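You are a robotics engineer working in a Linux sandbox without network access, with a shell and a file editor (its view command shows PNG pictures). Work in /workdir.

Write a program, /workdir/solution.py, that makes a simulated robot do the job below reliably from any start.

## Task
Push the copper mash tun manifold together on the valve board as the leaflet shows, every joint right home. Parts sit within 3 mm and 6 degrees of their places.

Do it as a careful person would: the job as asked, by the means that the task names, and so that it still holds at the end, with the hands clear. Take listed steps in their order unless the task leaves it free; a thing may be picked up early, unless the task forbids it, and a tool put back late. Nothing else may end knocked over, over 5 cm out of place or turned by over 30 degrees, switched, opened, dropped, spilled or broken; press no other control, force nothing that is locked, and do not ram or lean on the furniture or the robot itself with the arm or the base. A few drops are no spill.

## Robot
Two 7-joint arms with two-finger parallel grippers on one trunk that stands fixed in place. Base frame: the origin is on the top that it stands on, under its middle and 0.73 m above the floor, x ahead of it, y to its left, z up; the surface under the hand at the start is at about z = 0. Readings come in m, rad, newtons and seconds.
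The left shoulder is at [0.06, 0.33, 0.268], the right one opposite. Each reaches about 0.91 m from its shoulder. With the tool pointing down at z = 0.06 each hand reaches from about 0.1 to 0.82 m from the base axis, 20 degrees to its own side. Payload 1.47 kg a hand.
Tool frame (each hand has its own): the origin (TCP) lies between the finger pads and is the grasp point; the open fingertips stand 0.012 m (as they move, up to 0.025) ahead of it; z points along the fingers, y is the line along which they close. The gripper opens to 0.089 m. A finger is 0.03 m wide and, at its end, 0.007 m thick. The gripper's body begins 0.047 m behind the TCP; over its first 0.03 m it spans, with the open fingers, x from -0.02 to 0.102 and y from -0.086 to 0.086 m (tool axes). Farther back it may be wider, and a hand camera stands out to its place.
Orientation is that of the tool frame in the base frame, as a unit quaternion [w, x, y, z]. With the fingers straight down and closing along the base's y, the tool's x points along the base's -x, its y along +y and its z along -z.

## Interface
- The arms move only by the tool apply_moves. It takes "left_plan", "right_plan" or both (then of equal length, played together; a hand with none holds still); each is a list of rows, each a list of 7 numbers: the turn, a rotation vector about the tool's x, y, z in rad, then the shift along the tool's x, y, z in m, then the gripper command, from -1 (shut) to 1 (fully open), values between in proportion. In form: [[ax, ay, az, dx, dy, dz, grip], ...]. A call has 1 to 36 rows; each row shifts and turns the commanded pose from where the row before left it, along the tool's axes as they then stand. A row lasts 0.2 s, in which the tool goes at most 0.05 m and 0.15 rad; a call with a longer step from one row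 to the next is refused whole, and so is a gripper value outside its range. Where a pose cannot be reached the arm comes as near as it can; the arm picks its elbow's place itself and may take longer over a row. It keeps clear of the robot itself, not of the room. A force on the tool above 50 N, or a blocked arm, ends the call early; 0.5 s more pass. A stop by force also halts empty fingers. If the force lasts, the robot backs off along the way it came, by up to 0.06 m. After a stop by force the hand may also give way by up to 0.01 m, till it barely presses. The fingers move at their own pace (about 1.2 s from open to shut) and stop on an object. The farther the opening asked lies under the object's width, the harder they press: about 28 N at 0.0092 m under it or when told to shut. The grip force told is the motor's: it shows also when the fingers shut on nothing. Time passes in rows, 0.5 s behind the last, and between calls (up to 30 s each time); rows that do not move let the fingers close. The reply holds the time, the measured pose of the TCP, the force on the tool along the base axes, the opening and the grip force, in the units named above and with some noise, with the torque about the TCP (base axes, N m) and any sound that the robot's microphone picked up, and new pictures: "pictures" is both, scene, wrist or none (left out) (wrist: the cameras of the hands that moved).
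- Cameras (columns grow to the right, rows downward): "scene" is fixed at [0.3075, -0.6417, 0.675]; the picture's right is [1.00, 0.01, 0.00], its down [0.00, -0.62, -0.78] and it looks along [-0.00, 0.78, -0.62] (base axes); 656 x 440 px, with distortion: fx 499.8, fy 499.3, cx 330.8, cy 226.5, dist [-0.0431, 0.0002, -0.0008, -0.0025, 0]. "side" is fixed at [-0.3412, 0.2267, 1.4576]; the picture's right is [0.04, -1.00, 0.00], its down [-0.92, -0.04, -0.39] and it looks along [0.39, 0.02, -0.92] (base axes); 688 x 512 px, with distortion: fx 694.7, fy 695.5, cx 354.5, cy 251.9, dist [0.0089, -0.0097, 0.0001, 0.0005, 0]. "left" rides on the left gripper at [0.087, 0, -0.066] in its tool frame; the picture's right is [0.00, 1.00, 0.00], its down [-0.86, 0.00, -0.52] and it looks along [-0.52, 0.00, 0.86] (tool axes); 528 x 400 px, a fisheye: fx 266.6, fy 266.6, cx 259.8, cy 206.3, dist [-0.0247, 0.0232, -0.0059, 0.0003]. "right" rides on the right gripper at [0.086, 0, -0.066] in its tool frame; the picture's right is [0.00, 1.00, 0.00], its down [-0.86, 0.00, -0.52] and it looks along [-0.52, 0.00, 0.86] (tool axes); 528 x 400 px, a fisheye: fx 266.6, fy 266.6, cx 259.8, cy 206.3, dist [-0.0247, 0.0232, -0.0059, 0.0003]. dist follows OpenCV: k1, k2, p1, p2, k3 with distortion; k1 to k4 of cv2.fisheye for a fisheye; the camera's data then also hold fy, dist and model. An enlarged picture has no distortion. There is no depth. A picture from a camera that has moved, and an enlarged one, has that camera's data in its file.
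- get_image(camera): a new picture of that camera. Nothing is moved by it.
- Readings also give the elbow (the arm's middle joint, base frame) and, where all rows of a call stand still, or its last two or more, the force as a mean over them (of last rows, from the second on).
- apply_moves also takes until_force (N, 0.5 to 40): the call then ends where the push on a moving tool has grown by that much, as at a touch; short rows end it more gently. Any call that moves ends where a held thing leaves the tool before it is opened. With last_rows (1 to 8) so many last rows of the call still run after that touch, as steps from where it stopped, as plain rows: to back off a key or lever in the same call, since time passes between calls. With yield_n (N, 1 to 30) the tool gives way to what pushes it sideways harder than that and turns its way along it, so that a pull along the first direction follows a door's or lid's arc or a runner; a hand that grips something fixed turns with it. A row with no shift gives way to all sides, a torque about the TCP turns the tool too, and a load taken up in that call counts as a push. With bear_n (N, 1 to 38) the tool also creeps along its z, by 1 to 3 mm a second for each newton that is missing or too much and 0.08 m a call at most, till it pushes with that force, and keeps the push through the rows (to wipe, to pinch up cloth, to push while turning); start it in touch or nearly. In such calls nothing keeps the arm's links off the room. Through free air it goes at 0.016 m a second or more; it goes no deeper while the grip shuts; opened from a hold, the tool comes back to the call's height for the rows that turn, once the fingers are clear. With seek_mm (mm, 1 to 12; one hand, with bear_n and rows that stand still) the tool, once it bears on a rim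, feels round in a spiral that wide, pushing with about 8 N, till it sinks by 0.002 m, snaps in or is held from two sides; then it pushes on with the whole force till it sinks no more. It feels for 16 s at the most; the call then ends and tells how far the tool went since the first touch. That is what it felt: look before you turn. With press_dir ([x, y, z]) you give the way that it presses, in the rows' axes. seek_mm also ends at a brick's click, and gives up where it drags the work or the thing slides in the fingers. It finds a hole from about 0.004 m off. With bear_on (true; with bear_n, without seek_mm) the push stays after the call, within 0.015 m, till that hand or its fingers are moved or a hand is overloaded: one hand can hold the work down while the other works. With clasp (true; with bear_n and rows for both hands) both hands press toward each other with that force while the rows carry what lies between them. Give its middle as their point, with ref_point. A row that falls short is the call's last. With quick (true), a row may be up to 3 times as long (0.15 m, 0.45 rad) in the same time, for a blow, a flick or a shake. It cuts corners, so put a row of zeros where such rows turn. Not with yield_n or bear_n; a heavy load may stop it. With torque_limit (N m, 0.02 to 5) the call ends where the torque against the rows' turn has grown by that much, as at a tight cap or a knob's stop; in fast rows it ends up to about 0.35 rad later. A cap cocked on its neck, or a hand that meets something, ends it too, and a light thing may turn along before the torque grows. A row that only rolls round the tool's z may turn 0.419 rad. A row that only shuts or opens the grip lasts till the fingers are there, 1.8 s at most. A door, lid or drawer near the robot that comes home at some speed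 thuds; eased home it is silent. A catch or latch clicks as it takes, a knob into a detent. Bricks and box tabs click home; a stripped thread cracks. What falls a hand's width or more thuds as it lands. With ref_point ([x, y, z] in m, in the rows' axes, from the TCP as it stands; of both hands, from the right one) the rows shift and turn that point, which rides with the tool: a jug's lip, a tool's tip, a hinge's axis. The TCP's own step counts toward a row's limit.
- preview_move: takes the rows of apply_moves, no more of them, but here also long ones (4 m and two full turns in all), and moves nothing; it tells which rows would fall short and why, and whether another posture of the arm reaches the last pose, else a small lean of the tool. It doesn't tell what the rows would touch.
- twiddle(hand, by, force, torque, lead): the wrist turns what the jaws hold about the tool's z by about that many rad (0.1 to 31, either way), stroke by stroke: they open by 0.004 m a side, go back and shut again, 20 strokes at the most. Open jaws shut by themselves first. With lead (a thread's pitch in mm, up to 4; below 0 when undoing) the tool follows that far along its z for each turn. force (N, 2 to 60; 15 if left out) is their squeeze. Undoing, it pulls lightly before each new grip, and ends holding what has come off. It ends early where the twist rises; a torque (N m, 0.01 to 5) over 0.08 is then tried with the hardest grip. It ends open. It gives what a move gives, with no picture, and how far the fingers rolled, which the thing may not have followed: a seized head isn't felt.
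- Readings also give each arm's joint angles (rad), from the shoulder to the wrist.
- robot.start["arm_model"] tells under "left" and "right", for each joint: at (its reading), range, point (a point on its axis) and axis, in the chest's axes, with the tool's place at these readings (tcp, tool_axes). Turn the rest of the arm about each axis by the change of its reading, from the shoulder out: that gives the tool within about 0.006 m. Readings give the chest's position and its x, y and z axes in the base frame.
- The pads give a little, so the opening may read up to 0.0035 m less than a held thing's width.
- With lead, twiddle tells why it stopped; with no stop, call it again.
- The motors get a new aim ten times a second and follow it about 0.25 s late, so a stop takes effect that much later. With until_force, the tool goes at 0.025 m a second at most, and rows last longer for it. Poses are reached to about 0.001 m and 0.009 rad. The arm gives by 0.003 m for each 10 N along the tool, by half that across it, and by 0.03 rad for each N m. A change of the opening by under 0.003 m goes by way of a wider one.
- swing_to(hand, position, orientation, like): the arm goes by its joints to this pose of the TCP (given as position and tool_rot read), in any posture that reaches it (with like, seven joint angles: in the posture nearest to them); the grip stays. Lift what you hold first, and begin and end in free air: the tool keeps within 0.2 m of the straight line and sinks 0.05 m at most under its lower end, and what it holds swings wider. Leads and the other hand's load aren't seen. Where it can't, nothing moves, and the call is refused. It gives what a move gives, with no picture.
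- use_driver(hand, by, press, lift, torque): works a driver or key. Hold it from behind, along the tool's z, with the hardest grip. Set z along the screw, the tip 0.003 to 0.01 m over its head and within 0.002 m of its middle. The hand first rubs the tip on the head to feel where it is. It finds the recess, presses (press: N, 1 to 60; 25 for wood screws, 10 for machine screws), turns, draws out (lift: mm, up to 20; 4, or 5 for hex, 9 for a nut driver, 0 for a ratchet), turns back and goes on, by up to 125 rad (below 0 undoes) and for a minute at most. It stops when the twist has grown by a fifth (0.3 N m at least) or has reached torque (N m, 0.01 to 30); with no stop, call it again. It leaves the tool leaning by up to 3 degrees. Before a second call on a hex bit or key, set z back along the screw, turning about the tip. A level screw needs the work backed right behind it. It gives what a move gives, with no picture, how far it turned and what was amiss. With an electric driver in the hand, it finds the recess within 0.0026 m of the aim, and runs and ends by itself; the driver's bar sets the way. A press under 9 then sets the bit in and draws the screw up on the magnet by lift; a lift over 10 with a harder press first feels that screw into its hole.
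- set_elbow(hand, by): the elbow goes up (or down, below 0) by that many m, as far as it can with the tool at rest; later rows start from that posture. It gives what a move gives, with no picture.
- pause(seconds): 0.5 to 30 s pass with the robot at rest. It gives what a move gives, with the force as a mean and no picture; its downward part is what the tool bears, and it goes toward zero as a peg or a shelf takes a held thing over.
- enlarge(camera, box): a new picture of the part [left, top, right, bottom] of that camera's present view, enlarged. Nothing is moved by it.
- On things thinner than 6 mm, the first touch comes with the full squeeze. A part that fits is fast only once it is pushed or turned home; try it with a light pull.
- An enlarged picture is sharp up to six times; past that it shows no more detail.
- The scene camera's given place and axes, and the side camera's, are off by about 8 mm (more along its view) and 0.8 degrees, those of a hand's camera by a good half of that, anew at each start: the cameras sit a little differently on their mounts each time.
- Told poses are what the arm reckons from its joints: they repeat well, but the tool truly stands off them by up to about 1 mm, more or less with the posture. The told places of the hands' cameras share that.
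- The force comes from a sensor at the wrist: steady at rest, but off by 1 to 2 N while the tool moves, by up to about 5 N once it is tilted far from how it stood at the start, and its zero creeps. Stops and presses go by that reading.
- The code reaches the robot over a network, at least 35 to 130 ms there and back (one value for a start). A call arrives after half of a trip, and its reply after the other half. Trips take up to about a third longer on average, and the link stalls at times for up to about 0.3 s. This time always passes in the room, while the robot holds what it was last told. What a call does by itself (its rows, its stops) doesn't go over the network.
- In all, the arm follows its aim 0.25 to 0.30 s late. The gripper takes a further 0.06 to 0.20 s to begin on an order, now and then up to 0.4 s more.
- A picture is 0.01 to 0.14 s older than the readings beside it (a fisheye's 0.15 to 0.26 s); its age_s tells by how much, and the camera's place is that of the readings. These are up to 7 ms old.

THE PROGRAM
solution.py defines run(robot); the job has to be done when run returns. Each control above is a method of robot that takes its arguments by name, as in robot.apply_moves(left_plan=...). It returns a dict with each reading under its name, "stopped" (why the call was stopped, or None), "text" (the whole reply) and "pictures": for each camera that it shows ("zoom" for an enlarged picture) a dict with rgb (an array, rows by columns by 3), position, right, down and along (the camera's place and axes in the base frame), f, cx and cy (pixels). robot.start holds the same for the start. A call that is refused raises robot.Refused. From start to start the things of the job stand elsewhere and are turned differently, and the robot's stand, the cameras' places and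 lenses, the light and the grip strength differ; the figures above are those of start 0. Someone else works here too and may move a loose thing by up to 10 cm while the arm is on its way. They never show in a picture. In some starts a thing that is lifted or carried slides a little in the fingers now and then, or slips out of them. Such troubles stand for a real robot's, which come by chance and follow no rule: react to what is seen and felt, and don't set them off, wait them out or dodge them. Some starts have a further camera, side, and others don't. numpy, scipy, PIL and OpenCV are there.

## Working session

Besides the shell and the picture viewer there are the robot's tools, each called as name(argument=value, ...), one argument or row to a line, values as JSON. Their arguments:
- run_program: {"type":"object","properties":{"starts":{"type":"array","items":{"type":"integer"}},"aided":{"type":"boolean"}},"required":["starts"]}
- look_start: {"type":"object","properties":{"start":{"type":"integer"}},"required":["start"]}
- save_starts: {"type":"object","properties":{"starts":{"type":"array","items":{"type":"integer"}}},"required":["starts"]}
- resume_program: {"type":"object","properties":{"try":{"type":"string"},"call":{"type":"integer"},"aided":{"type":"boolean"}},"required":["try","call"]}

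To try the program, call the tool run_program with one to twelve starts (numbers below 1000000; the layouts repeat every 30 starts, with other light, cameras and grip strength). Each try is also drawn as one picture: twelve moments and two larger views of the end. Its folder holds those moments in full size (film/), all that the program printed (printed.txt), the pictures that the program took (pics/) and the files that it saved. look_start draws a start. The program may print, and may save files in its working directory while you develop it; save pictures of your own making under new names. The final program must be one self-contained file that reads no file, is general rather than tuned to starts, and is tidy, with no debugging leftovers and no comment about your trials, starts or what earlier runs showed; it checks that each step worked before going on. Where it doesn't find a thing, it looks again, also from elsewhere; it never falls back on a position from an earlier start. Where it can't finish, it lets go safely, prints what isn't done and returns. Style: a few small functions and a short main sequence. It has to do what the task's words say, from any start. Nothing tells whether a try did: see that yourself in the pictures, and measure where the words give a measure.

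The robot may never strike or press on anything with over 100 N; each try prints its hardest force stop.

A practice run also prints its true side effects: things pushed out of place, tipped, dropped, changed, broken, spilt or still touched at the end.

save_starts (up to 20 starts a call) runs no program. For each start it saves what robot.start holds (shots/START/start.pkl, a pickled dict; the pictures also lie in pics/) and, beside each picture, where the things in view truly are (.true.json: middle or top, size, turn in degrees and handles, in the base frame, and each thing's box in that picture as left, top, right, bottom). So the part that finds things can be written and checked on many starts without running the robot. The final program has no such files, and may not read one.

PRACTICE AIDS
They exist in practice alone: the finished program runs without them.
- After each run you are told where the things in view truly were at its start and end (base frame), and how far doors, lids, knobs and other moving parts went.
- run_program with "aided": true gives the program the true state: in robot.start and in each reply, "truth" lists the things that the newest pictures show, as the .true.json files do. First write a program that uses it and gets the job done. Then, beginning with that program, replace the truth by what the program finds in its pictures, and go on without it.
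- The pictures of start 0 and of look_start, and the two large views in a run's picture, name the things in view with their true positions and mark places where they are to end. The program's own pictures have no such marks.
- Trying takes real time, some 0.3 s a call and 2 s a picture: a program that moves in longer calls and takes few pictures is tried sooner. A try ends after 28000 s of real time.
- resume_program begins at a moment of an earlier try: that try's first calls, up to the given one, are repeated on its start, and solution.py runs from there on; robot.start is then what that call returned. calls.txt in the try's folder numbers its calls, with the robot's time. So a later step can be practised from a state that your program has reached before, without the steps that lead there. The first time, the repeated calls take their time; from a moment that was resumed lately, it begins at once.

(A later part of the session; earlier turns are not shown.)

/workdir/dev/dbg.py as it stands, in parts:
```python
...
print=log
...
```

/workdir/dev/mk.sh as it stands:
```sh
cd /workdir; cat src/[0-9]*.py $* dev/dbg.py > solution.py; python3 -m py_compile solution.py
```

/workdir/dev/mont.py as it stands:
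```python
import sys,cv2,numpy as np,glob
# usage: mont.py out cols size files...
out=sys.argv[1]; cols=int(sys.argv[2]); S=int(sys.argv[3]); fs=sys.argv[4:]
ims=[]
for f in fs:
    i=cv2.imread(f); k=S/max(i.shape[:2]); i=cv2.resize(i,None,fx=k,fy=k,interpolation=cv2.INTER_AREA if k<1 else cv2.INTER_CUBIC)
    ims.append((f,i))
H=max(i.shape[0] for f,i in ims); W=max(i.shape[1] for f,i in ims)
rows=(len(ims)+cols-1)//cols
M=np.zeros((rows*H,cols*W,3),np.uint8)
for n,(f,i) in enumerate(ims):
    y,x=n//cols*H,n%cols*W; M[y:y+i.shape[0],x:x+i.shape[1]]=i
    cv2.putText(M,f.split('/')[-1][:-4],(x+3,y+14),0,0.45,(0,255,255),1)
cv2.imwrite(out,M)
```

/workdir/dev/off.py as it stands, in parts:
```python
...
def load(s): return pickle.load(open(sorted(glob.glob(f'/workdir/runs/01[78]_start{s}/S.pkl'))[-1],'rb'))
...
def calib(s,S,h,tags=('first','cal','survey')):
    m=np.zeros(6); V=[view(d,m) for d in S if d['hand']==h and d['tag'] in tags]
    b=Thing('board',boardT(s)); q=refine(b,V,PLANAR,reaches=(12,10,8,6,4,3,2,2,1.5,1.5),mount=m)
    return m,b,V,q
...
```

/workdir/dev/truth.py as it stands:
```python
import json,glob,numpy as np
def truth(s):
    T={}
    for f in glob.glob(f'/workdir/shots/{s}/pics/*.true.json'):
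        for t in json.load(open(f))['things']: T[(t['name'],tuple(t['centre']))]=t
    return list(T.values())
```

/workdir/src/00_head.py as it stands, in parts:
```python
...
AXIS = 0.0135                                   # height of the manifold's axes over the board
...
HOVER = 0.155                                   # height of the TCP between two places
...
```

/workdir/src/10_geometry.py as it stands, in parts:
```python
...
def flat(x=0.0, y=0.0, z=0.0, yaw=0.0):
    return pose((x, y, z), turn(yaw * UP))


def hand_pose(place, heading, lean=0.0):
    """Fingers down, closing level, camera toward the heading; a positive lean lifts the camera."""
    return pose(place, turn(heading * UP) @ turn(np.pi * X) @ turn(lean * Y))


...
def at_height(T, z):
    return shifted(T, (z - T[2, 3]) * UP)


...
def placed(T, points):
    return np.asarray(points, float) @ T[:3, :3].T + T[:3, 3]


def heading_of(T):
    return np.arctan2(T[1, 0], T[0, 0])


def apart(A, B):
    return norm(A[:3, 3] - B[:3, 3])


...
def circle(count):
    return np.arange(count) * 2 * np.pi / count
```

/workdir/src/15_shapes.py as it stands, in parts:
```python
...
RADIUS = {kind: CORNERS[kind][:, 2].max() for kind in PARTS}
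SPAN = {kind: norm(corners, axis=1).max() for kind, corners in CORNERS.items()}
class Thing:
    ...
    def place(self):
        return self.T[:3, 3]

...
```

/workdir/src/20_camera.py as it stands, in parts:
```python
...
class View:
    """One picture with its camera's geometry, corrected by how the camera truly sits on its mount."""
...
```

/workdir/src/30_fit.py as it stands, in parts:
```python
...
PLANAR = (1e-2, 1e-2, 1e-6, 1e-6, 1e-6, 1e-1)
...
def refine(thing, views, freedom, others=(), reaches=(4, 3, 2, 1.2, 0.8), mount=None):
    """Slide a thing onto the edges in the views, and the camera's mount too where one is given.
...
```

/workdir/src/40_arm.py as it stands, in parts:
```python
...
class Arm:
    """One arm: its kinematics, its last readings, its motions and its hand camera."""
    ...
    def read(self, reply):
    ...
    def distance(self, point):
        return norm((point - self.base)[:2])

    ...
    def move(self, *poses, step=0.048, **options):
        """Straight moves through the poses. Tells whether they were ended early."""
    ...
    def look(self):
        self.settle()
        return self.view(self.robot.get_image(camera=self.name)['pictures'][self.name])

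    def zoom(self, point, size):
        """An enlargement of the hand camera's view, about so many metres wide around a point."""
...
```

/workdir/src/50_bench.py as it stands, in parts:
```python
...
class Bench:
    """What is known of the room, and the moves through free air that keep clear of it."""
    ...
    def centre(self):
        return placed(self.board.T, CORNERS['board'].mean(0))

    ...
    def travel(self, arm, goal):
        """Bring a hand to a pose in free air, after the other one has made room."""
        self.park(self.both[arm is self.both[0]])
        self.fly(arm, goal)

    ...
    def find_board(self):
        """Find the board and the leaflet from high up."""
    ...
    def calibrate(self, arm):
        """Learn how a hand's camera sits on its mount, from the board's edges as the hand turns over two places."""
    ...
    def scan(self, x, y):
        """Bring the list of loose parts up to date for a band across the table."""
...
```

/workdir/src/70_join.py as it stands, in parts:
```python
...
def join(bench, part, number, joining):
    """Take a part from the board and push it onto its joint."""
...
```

View /tmp/m.png

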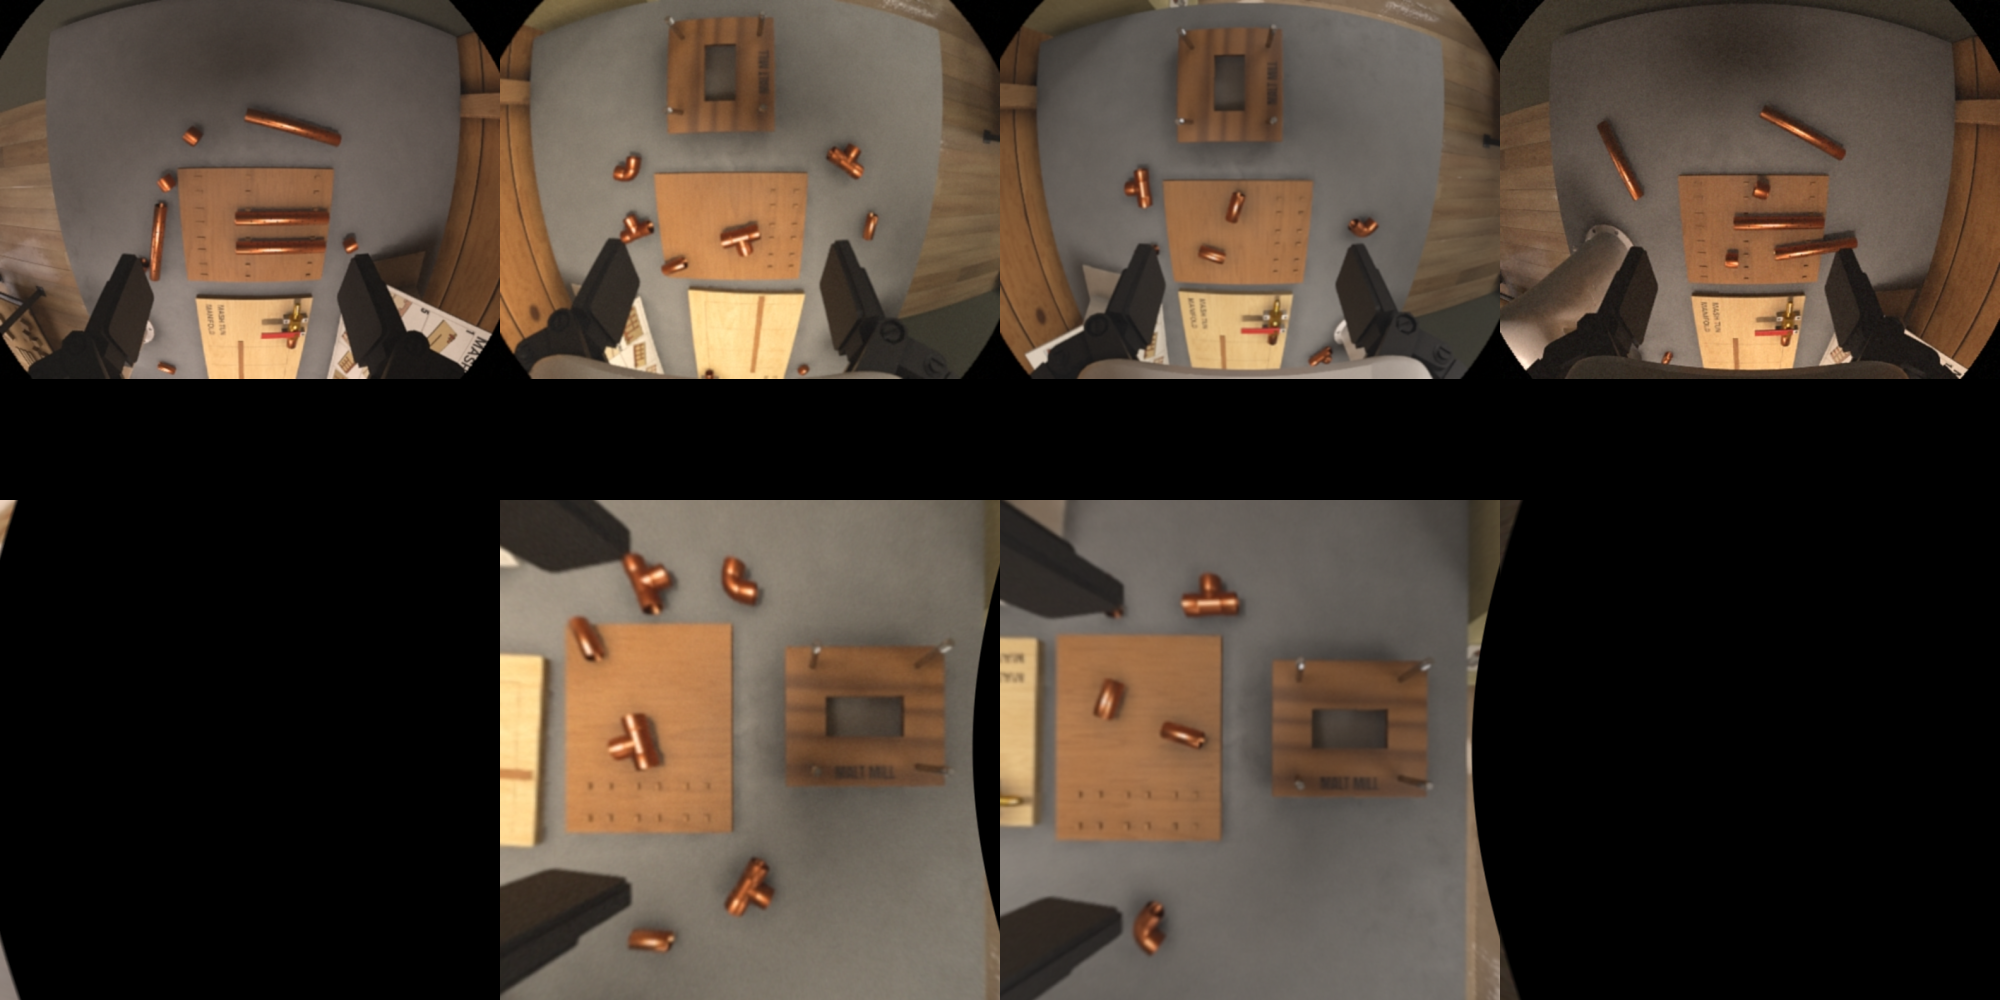

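```bash
cd /workdir && grep -n "stop end\|JOINED 1[0-9]\|Step" runs/024_start0/log.txt | cut -c1-150 | tail -42; ls runs/024_start0/dbg | grep con_stop | tr '\n' ' '
```

```text
11:[69 90s]   recognise1 0.3s stop end [0.2046 0.6608 0.0149] yaw 123 tilt 1.2 q 0.87 | stop end err [ 0.6 -0.2  0.9] dyaw 0.2 ttilt 0
13:[70 90s]   recognise1 0.3s stop end [0.25   0.7332 0.0135] yaw 140 tilt 3.9 q 0.88 | stop end err [-0.   0.2 -0.5] dyaw 0.4 ttilt 0
14:[71 90s]   recognise1 0.3s stop end [0.5162 0.548  0.0137] yaw 30 tilt 3.1 q 0.82 | stop end err [ 1.2  0.  -0.3] dyaw 2.0 ttilt 0
16:[75 110s]   recognise1 0.3s stop end [0.1307 0.5018 0.0081] yaw 59 tilt 2.1 q 0.89 | stop end err [-2.3 -0.2 -5.9] dyaw 1.3 ttilt 0
51:[162 234s] Step 2: the right hand cannot get there.
124:[347 489s] Step 5: the left hand cannot get there.
129:[356 498s] Step 5: the left hand cannot get there.
178:[482 678s] Step 7: a finger landed on something.
183:[497 710s] Step 7: a finger landed on something.
188:[512 741s] Step 7: a finger landed on something.
192:[521 770s] Step 7: the hand met something on its way down.
196:[530 796s] Step 7: the hand met something on its way down.
240:[645 961s] Step 8: the drilled pipe did not go in.
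246:[664 984s] Step 8: the part does not come up with the hand.
252:[683 1009s] Step 8: the part does not come up with the hand.
258:[702 1033s] Step 8: the part does not come up with the hand.
262:[712 1047s] Step 8: the drilled pipe has moved.
268:[732 1074s] Step 8: the part does not come up with the hand.
272:[742 1089s] Step 8: the drilled pipe has moved.
278:[762 1115s] Step 8: the part does not come up with the hand.
284:[782 1144s] Step 8: the part does not come up with the hand.
306:[845 1240s] Step 8: the drilled pipe has slipped in the fingers.
322:[884 1293s] Step 8: the drilled pipe did not go in.
328:[903 1320s] Step 8: the part does not come up with the hand.
```

```bash
cd /workdir && grep -n "stop end" runs/024_start9/log.txt | cut -c1-150 | tail -32; ls runs/024_start9/dbg | grep con_stop | tr '\n' ' '; python3 dev/mont.py /tmp/m.png 4 400 $(ls runs/024_start9/dbg/*con_stop* | head -8)
```

```text
436:[1281 1832s]   confirmed True stop end 45/64 | stop end err [-1.8 -0.3  0.4] dyaw 4.7 ttilt 1
444:[1293 1850s]   confirmed True stop end 41/62 | stop end err [-1.9 -0.9  0.4] dyaw 0.9 ttilt 1
445:[1293 1850s] Step 12: the stop end has slipped in the fingers.
447:[1305 1869s]   recognise2 0.5s stop end [0.2632 0.1846 0.031 ] yaw 0 tilt 3.7 q 0.91 | stop end err [-0.8 -0.4  0. ] dyaw -0.6 ttilt 0
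448:[1309 1874s]   confirmed True stop end 112/127 | stop end err [-2.1  0.1 -0.2] dyaw 0.1 ttilt 0
452:[1323 1890s]   confirmed True stop end 61/68 | stop end err [-1.7 -0.1  0.1] dyaw 0.3 ttilt 1
460:[1335 1905s]   confirmed True stop end 61/68 | stop end err [-1.8  0.1  0.4] dyaw -0.5 ttilt 0
466:[1339 1914s] Step 12: the stop end catches on the rim.
468:[1351 1932s]   recognise2 0.5s stop end [0.2629 0.1832 0.0306] yaw 2 tilt 3.7 q 0.92 | stop end err [-0.1 -0.8 -0.4] dyaw 0.7 ttilt 0
471:[1359 1943s]   confirmed True stop end 111/128 | stop end err [ 2.1  1.1 -0.2] dyaw 0.2 ttilt 0
475:[1373 1961s]   confirmed True stop end 39/40 | stop end err [3.2 0.8 0.1] dyaw 1.5 ttilt 0
482:[1385 1980s]   confirmed True stop end 40/42 | stop end err [2.2 1.3 0.3] dyaw 2.1 ttilt 0
487:[1389 1990s] Step 12: the stop end catches on the rim.
489:[1401 2008s]   recognise2 0.5s stop end [0.2644 0.1848 0.0316] yaw 1 tilt 3.7 q 0.86 | stop end err [0.4 0.8 0.6] dyaw 0.2 ttilt 0
492:[1409 2016s]   confirmed True stop end 109/130 | stop end err [ 0.7  0.6 -0.2] dyaw 0.3 ttilt 0
496:[1423 2031s]   confirmed True stop end 35/42 | stop end err [1.8 1.4 0.5] dyaw -1.7 ttilt 0
503:[1435 2046s]   confirmed True stop end 36/42 | stop end err [ 1.5  0.8 -0.5] dyaw -2.7 ttilt 0
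508:[1439 2055s] Step 12: the stop end catches on the rim.
510:[1451 2072s]   recognise2 0.5s stop end [0.264  0.1848 0.0315] yaw 1 tilt 3.5 q 0.88 | stop end err [1.  0.8 0.5] dyaw 0.3 ttilt 0
512:[1455 2106s]   confirmed True stop end 113/125 | stop end err [ 1.1 -1.2 -0.2] dyaw 0.5 ttilt 0
516:[1469 2126s] FETCHED stop end [-0.0387  0.1555  0.0133]
517:[1474 2129s]   recognise2 0.5s stop end [0.2629 0.0696 0.0302] yaw -0 tilt 2.3 q 0.87 | stop end err [ 0.9 -1.4 -0.8] dyaw -0.4 ttilt 0
519:[1478 2160s]   confirmed True stop end 111/127 | stop end err [ 1.4 -1.2 -0.2] dyaw 1.0 ttilt 0
523:[1491 2177s] FETCHED stop end [-0.0372  0.1552  0.0132]
524:[1497 2182s]   recognise2 0.5s stop end [0.2631 0.0713 0.0307] yaw -1 tilt 2.2 q 0.88 | stop end err [ 1.1 -0.7 -0.3] dyaw -0.6 ttilt 0
526:[1501 2215s]   confirmed True stop end 109/125 | stop end err [ 0.2  1.3 -0.2] dyaw 0.4 ttilt 0
530:[1514 2232s] FETCHED stop end [-0.0381  0.1552  0.0136]
531:[1520 2237s]   recognise2 0.5s stop end [0.2613 0.0754 0.0306] yaw 1 tilt 1.6 q 0.90 | stop end err [-0.7  0.4 -0.4] dyaw 0.8 ttilt 0
533:[1524 2269s]   confirmed True stop end 110/128 | stop end err [ 1.8  0.4 -0.2] dyaw 0.1 ttilt 0
536:[1534 2280s]   recognise2 0.5s stop end [0.2633 0.0753 0.0305] yaw 0 tilt 3.1 q 0.89 | stop end err [ 1.3  1.3 -0.5] dyaw 0.2 ttilt 0
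538:[1538 2313s]   confirmed True stop end 117/131 | stop end err [-0.7 -0.3 -0.2] dyaw 0.6 ttilt 0
541:[1541 2318s] Not done: the stop end of step 12 could not be fitted. 11 of 15 parts are fitted.
1149_con_stop.jpg 1172_con_stop.jpg 1186_con_stop.jpg 1202_con_stop.jpg 1216_con_stop.jpg 1225_con_stop.jpg 1244_con_stop.jpg 1267_con_stop.jpg 1281_con_stop.jpg 1293_con_stop.jpg 1309_con_stop.jpg 1323_con_stop.jpg 1335_con_stop.jpg 1359_con_stop.jpg 1373_con_stop.jpg 1385_con_stop.jpg 1409_con_stop.jpg 1423_con_stop.jpg 1435_con_stop.jpg 1455_con_stop.jpg 1478_con_stop.jpg 1501_con_stop.jpg 1524_con_stop.jpg 1538_con_stop.jpg 
```

View /tmp/m.png

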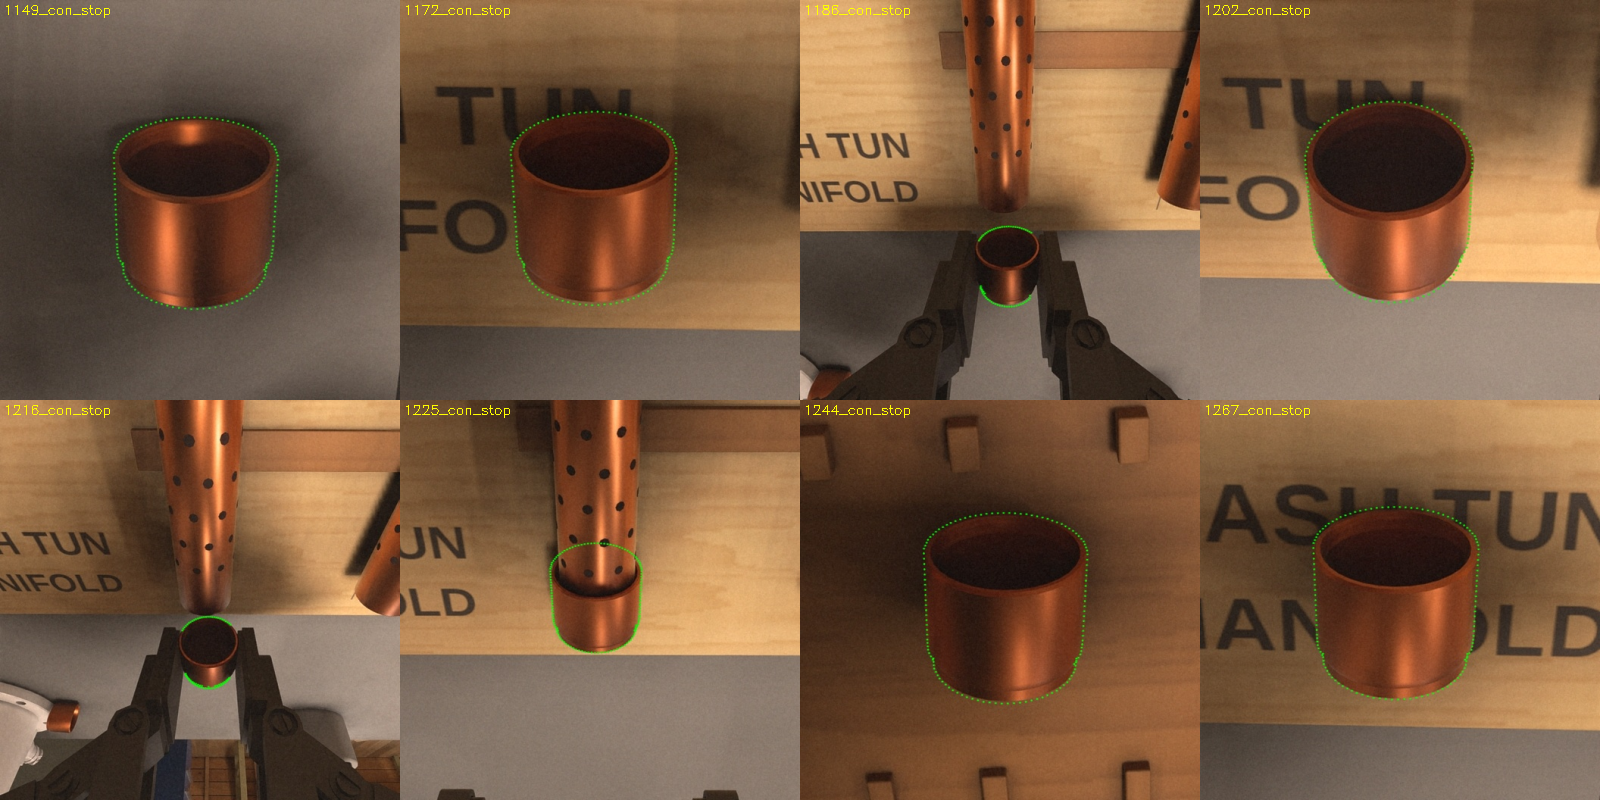

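```bash
cd /workdir && ls runs/024_start9/pics | sed -n '1,6p;300,312p'; cat runs/024_start9/pics/1225_zoom.json 2>/dev/null | head -30; grep calibrated runs/024_start*/log.txt | cut -c1-200; sed -n '1223,1226p' runs/024_start9/calls.txt
```

```text
000_left.json
000_left.png
000_right.json
000_right.png
000_scene.json
000_scene.png
155_zoom.png
1564_zoom.json
1564_zoom.png
1567_zoom.json
1567_zoom.png
1572_zoom.json
1572_zoom.png
1581_left.json
1581_left.png
1588_zoom.json
1588_zoom.png
1591_zoom.json
1591_zoom.png
runs/024_start0/log.txt:[34 50s] calibrated left [ 0.8 -2.6  7.4  4.5 -1.3  2.4] board [0.4257 0.2997 0.0175] 89.99 err [0.1 0.1 0. ] leaflet [0.5468 0.2883 0.    ]
runs/024_start0/log.txt:[60 84s] calibrated right [ 1.6 -0.7  4.5 -5.1 -8.1  1.6] board [0.4257 0.2997 0.0175] 89.99 err [0.1 0.1 0. ] leaflet [0.5468 0.2883 0.    ]
runs/024_start6/log.txt:[33 50s] calibrated right [ 9.   2.   4.6 -9.   0.9 -0.6] board [ 0.4108 -0.2122  0.0175] 87.24 err [0.5 0.4 0. ] leaflet [ 0.5406 -0.2069  0.    ]
runs/024_start6/log.txt:[59 86s] calibrated left [ 2.  -1.5 -5.9  8.3  3.3 -6.8] board [ 0.4108 -0.2122  0.0175] 87.24 err [0.5 0.4 0. ] leaflet [ 0.5406 -0.2069  0.    ]
runs/024_start8/log.txt:[33 46s] calibrated right [-3.1 -0.4 -4.2 -2.3  4.8 -4.1] board [ 0.2736 -0.3233  0.0175] -91.0 err [-0.8 -0.1 -0. ] leaflet [ 0.5281 -0.2658  0.    ]
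runs/024_start8/log.txt:[59 81s] calibrated left [-4.  -3.9  5.7 -1.1 -3.5 -0.5] board [ 0.2736 -0.3233  0.0175] -91.0 err [-0.8 -0.1 -0. ] leaflet [ 0.5281 -0.2658  0.    ]
runs/024_start9/log.txt:[34 50s] calibrated left [ 3.3 -1.5 -6.2  8.2 -1.7 -6.4] board [0.4168 0.1092 0.0175] 90.31 err [ 0.2  0.6 -0. ] leaflet [0.5274 0.0276 0.    ]
runs/024_start9/log.txt:[60 84s] calibrated right [ 4.7 -1.5  1.  -0.8 -6.1 -4.9] board [0.4168 0.1092 0.0175] 90.31 err [ 0.2  0.6 -0. ] leaflet [0.5274 0.0276 0.    ]
1223 1768.0 s enlarge
1224 1769.2 s apply_moves
1225 1770.2 s pause
1226 1770.3 s enlarge
```

```bash
cd /workdir && cat > dev/e14.py <<'E'

def run(robot):
    import pickle
    S=[]
    _view=Arm.view
    tag=['cal']
    def view(arm,picture):
        S.append(dict(tag=tag[0],hand=arm.name,now=arm.now,gap=arm.gap,pic=picture)); return _view(arm,picture)
    Arm.view=view
    b=Bench(robot); b.find_board(); b.calibrate(b.arms[0]); arm=b.arms[0]; b.arms=[arm]
    tag[0]='survey'
    for off in (0.3,0.1,-0.1,-0.3): b.scan(0.33,b.centre()[1]+off)
    parts=[]
    for kind in ('tee','stop end','short pipe'):
        c=[p for p in b.loose if p.kind==kind and p.tilt<0.1 and 0.3<arm.distance(p.place)<0.6 and p.place[0]<0.43]
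        if c: parts.append(min(c,key=lambda p:abs(arm.distance(p.place)-0.42)))
    for i,p in enumerate(parts):
        for h in circle(4):
            T=hand_pose(at_height(p.T,HOVER)[:3,3],heading_of(p.T)+h)
            try:
                b.travel(arm,T); tag[0]=f'part{i} hover'; arm.zoom(p.place,2*SPAN[p.kind]+0.05)
                arm.move(at_height(T,p.place[2]+0.066)); tag[0]=f'part{i} near'; arm.zoom(p.place,2*SPAN[p.kind]+0.03)
            except Trouble as e: print(e)
    for x,y in ((0,0.03),(-0.2,0.15)):
        P=placed(b.board.T,(x,y,0))
        for h in circle(4):
            T=hand_pose((*P[:2],HOVER),heading_of(b.board.T)+h+0.3)
            try:
                b.travel(arm,T); tag[0]='board hover'; arm.look(); arm.zoom(P,0.4)
                arm.move(at_height(T,0.095)); tag[0]='board near'; arm.look(); arm.zoom(P,0.4)
            except Trouble as e: print(e)
    pickle.dump(dict(S=S,mount=arm.mount,board=b.board.T,parts=[(p.kind,p.T) for p in parts],loose=[(p.kind,p.T) for p in b.loose],leaflet=b.leaflet.T,arm=arm.name),open('C.pkl','wb'))
E
sh dev/mk.sh dev/e14.py
```

```text
(no output)
```

run_program(
  starts=[9,6,4],
  aided=true,
)

```text
start 9: the program ran to its end; ended at 202 s after 174 calls; force stops 0; side effects: none; picture: runs/025_start9/film.png
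truly, at the start (base frame, m): valve board middle [0.337, 0.054, 0.028], turned -90.0 degrees; drilled pipe middle [0.425, 0.552, 0.011], turned 63.0 degrees; stop end middle [0.308, 0.337, 0.023], turned -94.0 degrees; drilled pipe middle [0.388, 0.405, 0.02], turned -90.0 degrees; stop end middle [0.059, 0.254, 0.014], turned 166.0 degrees; drilled pipe middle [0.114, 0.514, 0.011], turned 26.0 degrees; stop end middle [0.357, 0.461, 0.023], turned 70.0 degrees; drilled pipe middle [0.457, 0.355, 0.02], turned 97.0 degrees; stop end middle [0.067, 0.086, 0.014], turned -46.0 degrees; copper tee middle [0.351, -0.367, 0.023], turned -142.0 degrees; short pipe middle [0.129, 0.017, 0.011], turned 64.0 degrees; copper tee middle [0.241, -0.397, 0.014], turned 0.0 degrees; short pipe middle [0.453, -0.182, 0.02], turned 90.0 degrees; copper tee middle [0.514, -0.277, 0.014], turned 76.0 degrees; short pipe middle [0.079, -0.121, 0.011], turned 27.0 degrees; copper elbow middle [0.316, -0.193, 0.023], turned -41.0 degrees
truly, at the end (base frame, m): valve board middle [0.337, 0.054, 0.028], turned -90.0 degrees; drilled pipe middle [0.425, 0.552, 0.011], turned 63.0 degrees; stop end middle [0.308, 0.337, 0.023], turned -94.0 degrees; drilled pipe middle [0.388, 0.405, 0.02], turned -90.0 degrees; stop end middle [0.059, 0.254, 0.014], turned 166.0 degrees; drilled pipe middle [0.114, 0.514, 0.011], turned 26.0 degrees; stop end middle [0.357, 0.461, 0.023], turned 70.0 degrees; drilled pipe middle [0.457, 0.355, 0.02], turned 97.0 degrees; stop end middle [0.067, 0.086, 0.014], turned -46.0 degrees; copper tee middle [0.351, -0.367, 0.023], turned -142.0 degrees; short pipe middle [0.129, 0.017, 0.011], turned 64.0 degrees; copper tee middle [0.241, -0.397, 0.014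], turned 0.0 degrees; short pipe middle [0.453, -0.182, 0.02], turned 90.0 degrees; copper tee middle [0.514, -0.277, 0.014], turned 76.0 degrees; short pipe middle [0.079, -0.121, 0.011], turned 27.0 degrees; copper elbow middle [0.316, -0.193, 0.023], turned -41.0 degrees

start 6: the program ran to its end; ended at 240 s after 206 calls; force stops 0; side effects: none; picture: runs/025_start6/film.png
truly, at the start (base frame, m): valve board middle [0.328, -0.263, 0.028], turned -93.0 degrees; drilled pipe middle [0.319, 0.259, 0.011], turned -123.0 degrees; stop end middle [0.102, 0.123, 0.014], turned 133.0 degrees; drilled pipe middle [0.397, 0.091, 0.02], turned -88.0 degrees; stop end middle [0.171, -0.18, 0.014], turned -31.0 degrees; drilled pipe middle [0.399, 0.039, 0.02], turned -88.0 degrees; stop end middle [0.118, -0.03, 0.014], turned 98.0 degrees; drilled pipe middle [0.444, -0.01, 0.02], turned 93.0 degrees; stop end middle [0.185, 0.013, 0.014], turned -118.0 degrees; copper tee middle [0.327, -0.574, 0.023], turned -163.0 degrees; short pipe middle [0.1, -0.44, 0.011], turned 163.0 degrees; copper tee middle [0.155, -0.711, 0.014], turned -31.0 degrees; short pipe middle [0.094, -0.589, 0.011], turned 87.0 degrees; copper tee middle [0.518, -0.589, 0.014], turned 23.0 degrees; short pipe middle [0.449, -0.518, 0.02], turned 25.0 degrees; copper elbow middle [0.516, -0.694, 0.014], turned 78.0 degrees
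truly, at the end (base frame, m): valve board middle [0.328, -0.263, 0.028], turned -93.0 degrees; drilled pipe middle [0.319, 0.259, 0.011], turned -123.0 degrees; stop end middle [0.102, 0.123, 0.014], turned 133.0 degrees; drilled pipe middle [0.397, 0.091, 0.02], turned -88.0 degrees; stop end middle [0.171, -0.18, 0.014], turned -31.0 degrees; drilled pipe middle [0.399, 0.039, 0.02], turned -88.0 degrees; stop end middle [0.118, -0.03, 0.014], turned 98.0 degrees; drilled pipe middle [0.444, -0.01, 0.02], turned 93.0 degrees; stop end middle [0.185, 0.013, 0.014], turned -118.0 degrees; copper tee middle [0.327, -0.574, 0.023], turned -163.0 degrees; short pipe middle [0.1, -0.44, 0.011], turned 163.0 degrees; copper tee middle [0.155, -0.711, 0.014], turned -31.0 degrees; short pipe middle [0.094, -0.589, 0.011], turned 87.0 degrees; copper tee middle [0.518, -0.589, 0.014], turned 23.0 degrees; short pipe middle [0.449, -0.518, 0.02], turned 25.0 degrees; copper elbow middle [0.516, -0.694, 0.014], turned 78.0 degrees

start 4: the program ran to its end; ended at 181 s after 159 calls; force stops 0; side effects: none; picture: runs/025_start4/film.png
truly, at the start (base frame, m): valve board middle [0.346, 0.045, 0.028], turned -90.0 degrees; drilled pipe middle [0.348, 0.58, 0.011], turned 147.0 degrees; stop end middle [0.194, 0.299, 0.014], turned 34.0 degrees; drilled pipe middle [0.388, 0.405, 0.02], turned -90.0 degrees; stop end middle [0.459, 0.565, 0.014], turned -43.0 degrees; drilled pipe middle [0.388, 0.353, 0.02], turned -90.0 degrees; stop end middle [0.281, 0.279, 0.023], turned -178.0 degrees; drilled pipe middle [0.198, 0.438, 0.011], turned -5.0 degrees; stop end middle [0.265, 0.562, 0.014], turned 140.0 degrees; copper tee middle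 [0.117, -0.158, 0.014], turned -171.0 degrees; short pipe middle [0.19, -0.136, 0.011], turned -128.0 degrees; copper tee middle [0.435, -0.363, 0.023], turned -41.0 degrees; short pipe middle [0.469, -0.188, 0.02], turned -8.0 degrees; copper tee middle [0.52, -0.256, 0.014], turned 59.0 degrees; short pipe middle [0.294, -0.403, 0.016], turned -75.0 degrees; copper elbow middle [0.23, -0.416, 0.014], turned 41.0 degrees
truly, at the end (base frame, m): valve board middle [0.346, 0.045, 0.028], turned -90.0 degrees; drilled pipe middle [0.348, 0.58, 0.011], turned 147.0 degrees; stop end middle [0.194, 0.299, 0.014], turned 34.0 degrees; drilled pipe middle [0.388, 0.405, 0.02], turned -90.0 degrees; stop end middle [0.459, 0.565, 0.014], turned -43.0 degrees; drilled pipe middle [0.388, 0.353, 0.02], turned -90.0 degrees; stop end middle [0.281, 0.279, 0.023], turned -178.0 degrees; drilled pipe middle [0.198, 0.438, 0.011], turned -5.0 degrees; stop end middle [0.265, 0.562, 0.014], turned 140.0 degrees; copper tee middle [0.117, -0.158, 0.014], turned -171.0 degrees; short pipe middle [0.19, -0.136, 0.011], turned -128.0 degrees; copper tee middle [0.435, -0.363, 0.023], turned -41.0 degrees; short pipe middle [0.469, -0.188, 0.02], turned -8.0 degrees; copper tee middle [0.52, -0.256, 0.014], turned 59.0 degrees; short pipe middle [0.294, -0.403, 0.016], turned -75.0 degrees; copper elbow middle [0.23, -0.416, 0.014], turned 41.0 degrees
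```

```bash
cd /workdir && cat > dev/t14.py <<'E'
exec(open('/workdir/dev/off.py').read())
def mm(v): return np.round(np.asarray(v)*1e3,1)
def study(s,calib=None):
    C=pickle.load(open(f'runs/025_start{s}/C.pkl','rb')); S=[d for d in C['S'] if d['hand']==C['arm']]
    m=C['mount'].copy(); B=Thing('board',C['board'])
    others=[Thing('valve',B.T),Thing('stub',B.T@flat(z=AXIS)),Thing('leaflet',C['leaflet'])]+[Thing(*t) for t in C['loose']]
    if calib:
        V=[view(d,m) for d in S if calib(d)]
        refine(B,V,PLANAR,others,(3,2,2,1.5,1.5),m)
    print('start',s,'mount',mm(m))
    for i,(kind,T) in enumerate(C['parts']):
        z=RADIUS[kind]+(0.009 if T[2,3]>RADIUS[kind]+0.005 else 0)
        for lev in ('hover','near'):
            R=[]
            for d in S:
                if d['tag']==f'part{i} {lev}':
                    p=Thing(kind,flat(*T[:2,3],z,heading_of(T))); v=view(d,m)
                    g,n=refine(p,[v],PLANAR,[o for o in others if apart(o.T,T)>0.002])[0]
                    R.append((p.place[:2],d['now'][:2,0],d['now'][:2,1],g/n))
            if len(R)<3: continue
            A=np.vstack([np.column_stack([np.eye(2),x,y]) for p,x,y,q in R]); b=np.concatenate([p for p,*_ in R])
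            c=np.linalg.lstsq(A,b,rcond=None)[0]
            print(f'  {kind:11s}{lev:6s} n{len(R)} at',mm(c[:2]),'bias tool x,y',mm(c[2:]),'res',mm(np.abs(A@c-b).max()),'q',np.round([r[3] for r in R],2))
    for lev in ('hover','near'):
        for fish in (True,False):
            R=[]
            for d in S:
                if d['tag']==f'board {lev}' and (d['pic'].get('model')=='fisheye')==fish:
                    b=Thing('board',B.T); g,n=refine(b,[view(d,m)],PLANAR,others,(4,3,2,1.5,1.2))[0]
                    P=inv(B.T)@d['now'][:,3]; e=placed(b.T,P[:3])-placed(B.T,P[:3]); R.append([e@d['now'][:3,0],e@d['now'][:3,1],g/max(n,1e-9)/1e3])
            print('  board',lev,'fish' if fish else 'zoom',' '.join(str(mm(r)) for r in R))
if __name__=='__main__':
    for s in (9,6,4): study(s)
E
python3 dev/t14.py
```

```text
start 9 mount [ 3.3 -1.6 -6.2  7.8 -1.6 -6.6]
  stop end   hover  n4 at [357.  463.1] bias tool x,y [-2.7  0.5] res 5.0 q [0.81 0.77 0.78 0.51]
  stop end   near   n4 at [357.9 463.5] bias tool x,y [-2.7  0.1] res 2.3 q [0.47 0.59 0.32 0.51]
  short pipe hover  n3 at [  81.9 -121.2] bias tool x,y [0.6 1.4] res 1.7 q [0.55 0.49 0.64]
  short pipe near   n3 at [  82.5 -121.2] bias tool x,y [1.1 0.9] res 2.0 q [0.42 0.38 0.5 ]
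  board hover fish [-1.3 -0.2  0.9] [-0.3  0.1  1. ] [0.3 0.4 1. ] [-0.2  0.3  1. ] [0.1 0.5 1. ] [-0.4  0.1  0.9] [-0.4 -0.1  0.9]
  board hover zoom [-0.6  0.2  0.8] [-0.5  0.4  1. ] [-0.1  0.5  0.9] [-0.7  0.5  1. ] [-0.3  0.8  1. ] [-0.3  0.4  1. ] [-0.7  0.1  1. ]
  board near fish [-0.   0.3  1. ] [-0.2 -0.1  1. ] [-0.   0.4  1. ] [-0.4  0.4  1. ] [0.1 0.8 1. ] [-0.8  0.7  0.9] [-0.4 -0.2  0.9]
  board near zoom [-0.3  0.4  0.9] [-0.3  0.1  1. ] [-0.5  0.6  1. ] [-0.7  0.5  1. ] [-0.2  0.9  1. ] [-0.3  1.1  0.9] [-0.7 -0.   1. ]
start 6 mount [ 9.   2.4  4.4 -8.2  0.9  0.1]
  tee        hover  n4 at [ 160.1 -703.8] bias tool x,y [-1.1  0.3] res 0.1 q [0.93 0.93 0.92 0.89]
  tee        near   n4 at [ 160.  -703.8] bias tool x,y [-1.4  0.2] res 0.2 q [0.94 0.92 0.93 0.93]
  stop end   hover  n3 at [101.5 123.9] bias tool x,y [-1.1  0.4] res 0.2 q [0.86 0.89 0.81]
  stop end   near   n3 at [101.9 123.8] bias tool x,y [-1.5  0.1] res 0.0 q [0.84 0.9  0.9 ]
  short pipe hover  n4 at [345.2  89.8] bias tool x,y [-0.9  0.3] res 0.3 q [0.9  0.89 0.93 0.83]
  short pipe near   n4 at [345.2  89.7] bias tool x,y [-1.4  0.3] res 0.6 q [0.83 0.86 0.91 0.8 ]
  board hover fish [0.8 0.6 0.9] [-0.1 -0.4  1. ] [0.5 0.8 0.9] [-0.2 -0.2  0.9] [-0.1 -0.2  0.9] [0.  0.3 1. ] [-0.4  0.5  1. ]
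  board hover zoom [-0.5  0.5  0.9] [-0.7 -0.3  1. ] [0.  0.7 0.9] [-0.5 -0.2  0.9] [-0.6 -0.2  0.9] [-0.1  0.6  1. ] [-0.6  0.6  1. ]
  board near fish [-0.2  0.5  0.8] [ 0. -0.  1.] [0.4 0.5 1. ] [-0.3 -0.1  0.9] [-0.6 -0.8  1. ] [-0.3  0.3  1. ] [-0.4  0.5  1. ]
  board near zoom [-0.9  0.8  0.6] [-0.2  0.1  1. ] [-0.2  0.5  1. ] [-0.6 -0.2  0.8] [-1.  -0.7  1. ] [-0.2  0.6  1. ] [-0.6  0.7  1. ]
start 4 mount [-1.1 -2.   5.  -5.1  6.9  4.9]
  short pipe hover  n4 at [ 189.6 -136.5] bias tool x,y [-0.8  0.3] res 0.1 q [0.86 0.87 0.88 0.9 ]
  short pipe near   n4 at [ 189.7 -136.5] bias tool x,y [-0.7  0.4] res 0.2 q [0.88 0.91 0.9  0.9 ]
  board hover fish [-0.3  0.2  0.9] [-0.2 -0.1  0.9] [ 0.  -0.2  0.9] [ 0.1 -0.1  0.9] [0.7 0.1 0.9] [-0.4 -0.2  0.9] [0.1 0.3 1. ]
  board hover zoom [-0.6  0.4  1. ] [-0.5  0.1  0.9] [-0.4 -0.1  0.9] [-0.5  0.   0.9] [0.1 0.1 0.9] [-0.3  0.3  0.9] [-0.2  0.5  0.9]
  board near fish [-0.2  0.7  0.8] [-0.1 -0.4  0.9] [-0.2 -0.4  1. ] [-0.1  0.2  1. ] [0.5 0.2 1. ] [-0.3 -0.2  0.8] [0.4 0.4 1. ]
  board near zoom [-0.3  0.9  0.7] [-0.3 -0.1  1. ] [-0.6 -0.3  1. ] [-0.6  0.3  1. ] [0.1 0.4 1. ] [0.3 0.2 0.9] [0.2 0.5 1. ]
```

```bash
cd /workdir && python3 - <<'E'
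exec(open('dev/t14.py').read().split("if __name__")[0])
_init=View.__init__
def init(self,picture,mount,hand=()):
    _init(self,picture,mount,hand)
    if self.bend is not None: self.middle=self.middle+SH
View.__init__=init
C=pickle.load(open('runs/025_start6/C.pkl','rb'))
for d in C['S'][2:3]+C['S'][-2:]+C['S'][-30:-29]: print({k:v for k,v in d['pic'].items() if k in('f','cx','cy','fy','model')},d['pic']['rgb'].shape)
for SH in (-0.5,0.5):
    print('SH',SH)
    for s in (6,4): study(s,lambda d:d['tag']=='cal' and d['now'][2,3]<0.3)
E
```

```text
{'f': 266.6, 'cx': 259.8, 'cy': 206.3, 'fy': 266.6, 'model': 'fisheye'} (400, 528, 3)
{'f': 266.6, 'cx': 259.8, 'cy': 206.3, 'fy': 266.6, 'model': 'fisheye'} (400, 528, 3)
{'f': 219.7, 'cx': 296.8, 'cy': 282.9} (528, 528, 3)
{'f': 1055.5, 'cx': 318.6, 'cy': 455.1} (528, 528, 3)
SH -0.5
start 6 mount [ 9.   2.3  4.4 -6.4 -1.1  0. ]
  tee        hover  n4 at [ 160.1 -703.8] bias tool x,y [-0.6 -0.2] res 0.1 q [0.93 0.93 0.92 0.89]
  tee        near   n4 at [ 160.  -703.8] bias tool x,y [-1.  -0.1] res 0.2 q [0.94 0.92 0.94 0.95]
  stop end   hover  n3 at [101.5 123.9] bias tool x,y [-0.6 -0. ] res 0.2 q [0.88 0.88 0.81]
  stop end   near   n3 at [101.8 123.8] bias tool x,y [-1.1 -0.2] res 0.1 q [0.83 0.9  0.89]
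  short pipe hover  n4 at [345.3  89.8] bias tool x,y [-0.4 -0.1] res 0.3 q [0.9  0.9  0.91 0.84]
  short pipe near   n4 at [345.2  89.7] bias tool x,y [-0.9 -0. ] res 0.6 q [0.84 0.87 0.89 0.8 ]
  board hover fish [0.8 0.5 0.9] [-0.  -0.4  1. ] [0.5 0.8 0.9] [-0.1 -0.2  0.9] [-0.1 -0.3  0.9] [0.1 0.2 1. ] [-0.3  0.5  1. ]
  board hover zoom [-0.  -0.   0.8] [ 0.3 -0.7  0.9] [1.  0.2 0.9] [ 0.2 -0.7  1. ] [ 0.5 -0.5  1. ] [-0.  -0.1  1. ] [-0.1  0.2  1. ]
  board near fish [-0.2  0.5  0.8] [ 0.2 -0.   1. ] [0.4 0.5 1. ] [-0.2 -0.1  0.9] [-0.6 -0.8  1. ] [-0.2  0.2  1. ] [-0.3  0.6  0.9]
  board near zoom [-0.6  0.4  0.6] [1.  0.  0.8] [0.9 0.2 1. ] [ 0.1 -0.4  1. ] [ 0.1 -0.8  1. ] [-0.2  0.   0.9] [-0.2  0.4  1. ]
start 4 mount [-1.2 -2.1  5.  -3.5  5.2  4.8]
  short pipe hover  n4 at [ 189.7 -136.5] bias tool x,y [-0.3 -0.1] res 0.1 q [0.85 0.88 0.88 0.91]
  short pipe near   n4 at [ 189.7 -136.5] bias tool x,y [-0.3  0.1] res 0.2 q [0.87 0.91 0.87 0.91]
  board hover fish [-0.3  0.2  0.9] [-0.2 -0.   0.9] [ 0.1 -0.2  0.9] [ 0.1 -0.1  0.9] [0.7 0.  0.9] [-0.3 -0.2  0.9] [0.2 0.3 1. ]
  board hover zoom [-0.  -0.1  0.9] [-0.  -0.6  0.9] [ 0.6 -0.5  0.9] [ 0.4 -0.7  0.8] [ 1.1 -0.3  0.9] [-0.2 -0.3  0.9] [0.3 0.1 0.9]
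  board near fish [-0.2  0.7  0.8] [-0.1 -0.4  0.9] [-0.1 -0.4  1. ] [-0.   0.2  1. ] [0.5 0.2 1. ] [-0.2 -0.2  0.8] [0.5 0.3 1. ]
  board near zoom [-0.2  0.4  0.6] [ 0.4 -0.7  1. ] [ 0.7 -0.5  0.9] [0.5 0.2 1. ] [1.2 0.3 1. ] [ 0.2 -0.5  0.8] [0.7 0.1 1. ]
SH 0.5
start 6 mount [ 9.1  2.6  4.4 -9.7  2.5  0.2]
  tee        hover  n4 at [ 160.1 -703.8] bias tool x,y [-1.6  0.7] res 0.1 q [0.93 0.92 0.92 0.89]
  tee        near   n4 at [ 160.  -703.8] bias tool x,y [-1.8  0.5] res 0.2 q [0.93 0.91 0.92 0.92]
  stop end   hover  n3 at [101.5 124. ] bias tool x,y [-1.7  0.9] res 0.2 q [0.87 0.89 0.82]
  stop end   near   n3 at [101.9 123.8] bias tool x,y [-2.   0.5] res 0.1 q [0.85 0.9  0.9 ]
  short pipe hover  n4 at [345.2  89.8] bias tool x,y [-1.5  0.8] res 0.3 q [0.89 0.88 0.93 0.83]
  short pipe near   n4 at [345.1  89.7] bias tool x,y [-1.9  0.6] res 0.5 q [0.8  0.86 0.92 0.8 ]
  board hover fish [0.7 0.6 0.9] [-0.1 -0.4  1. ] [0.4 0.8 0.9] [-0.3 -0.3  0.9] [-0.1 -0.3  0.9] [-0.1  0.3  1. ] [-0.5  0.5  1. ]
  board hover zoom [-1.1  1.   1. ] [-1.5  0.1  0.9] [-1.   1.6  0.7] [-1.2  0.   0.7] [-1.5  0.1  0.8] [-0.2  1.3  1. ] [-1.2  1.2  1. ]
  board near fish [-0.2  0.6  0.8] [-0.1 -0.   1. ] [0.3 0.6 1. ] [-0.4 -0.1  0.9] [-0.6 -0.8  1. ] [-0.4  0.3  1. ] [-0.5  0.6  1. ]
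  board near zoom [-1.4  1.3  0.7] [-1.3  0.3  0.9] [-1.2  0.8  1. ] [-1.2  0.   0.7] [-2.  -0.6  1. ] [-0.2  1.2  1. ] [-1.2  1.2  1. ]
start 4 mount [-1.  -1.8  5.  -6.6  8.7  4.9]
  short pipe hover  n4 at [ 189.6 -136.5] bias tool x,y [-1.3  0.8] res 0.1 q [0.86 0.87 0.88 0.91]
  short pipe near   n4 at [ 189.7 -136.5] bias tool x,y [-1.2  0.7] res 0.2 q [0.89 0.89 0.91 0.89]
  board hover fish [-0.3  0.3  0.9] [-0.2 -0.1  0.8] [-0.1 -0.2  0.9] [ 0.1 -0.1  0.9] [0.6 0.1 0.9] [-0.5 -0.1  0.9] [0.1 0.3 1. ]
  board hover zoom [-1.1  1.   0.9] [-1.1  0.9  0.9] [-1.3  0.2  0.8] [-1.5  0.7  0.8] [-1.   0.4  0.9] [-0.4  1.   0.9] [-0.8  0.8  1. ]
  board near fish [-0.2  0.7  0.8] [-0.2 -0.4  1. ] [-0.3 -0.4  1. ] [-0.1  0.2  1. ] [0.4 0.3 1. ] [-0.4 -0.1  0.9] [0.3 0.4 1. ]
  board near zoom [-0.5  1.4  0.9] [-1.   0.6  1. ] [-1.7 -0.3  0.7] [-1.6  0.6  1. ] [-0.9  0.5  1. ] [0.2 0.8 1. ] [-0.3  0.9  1. ]
```

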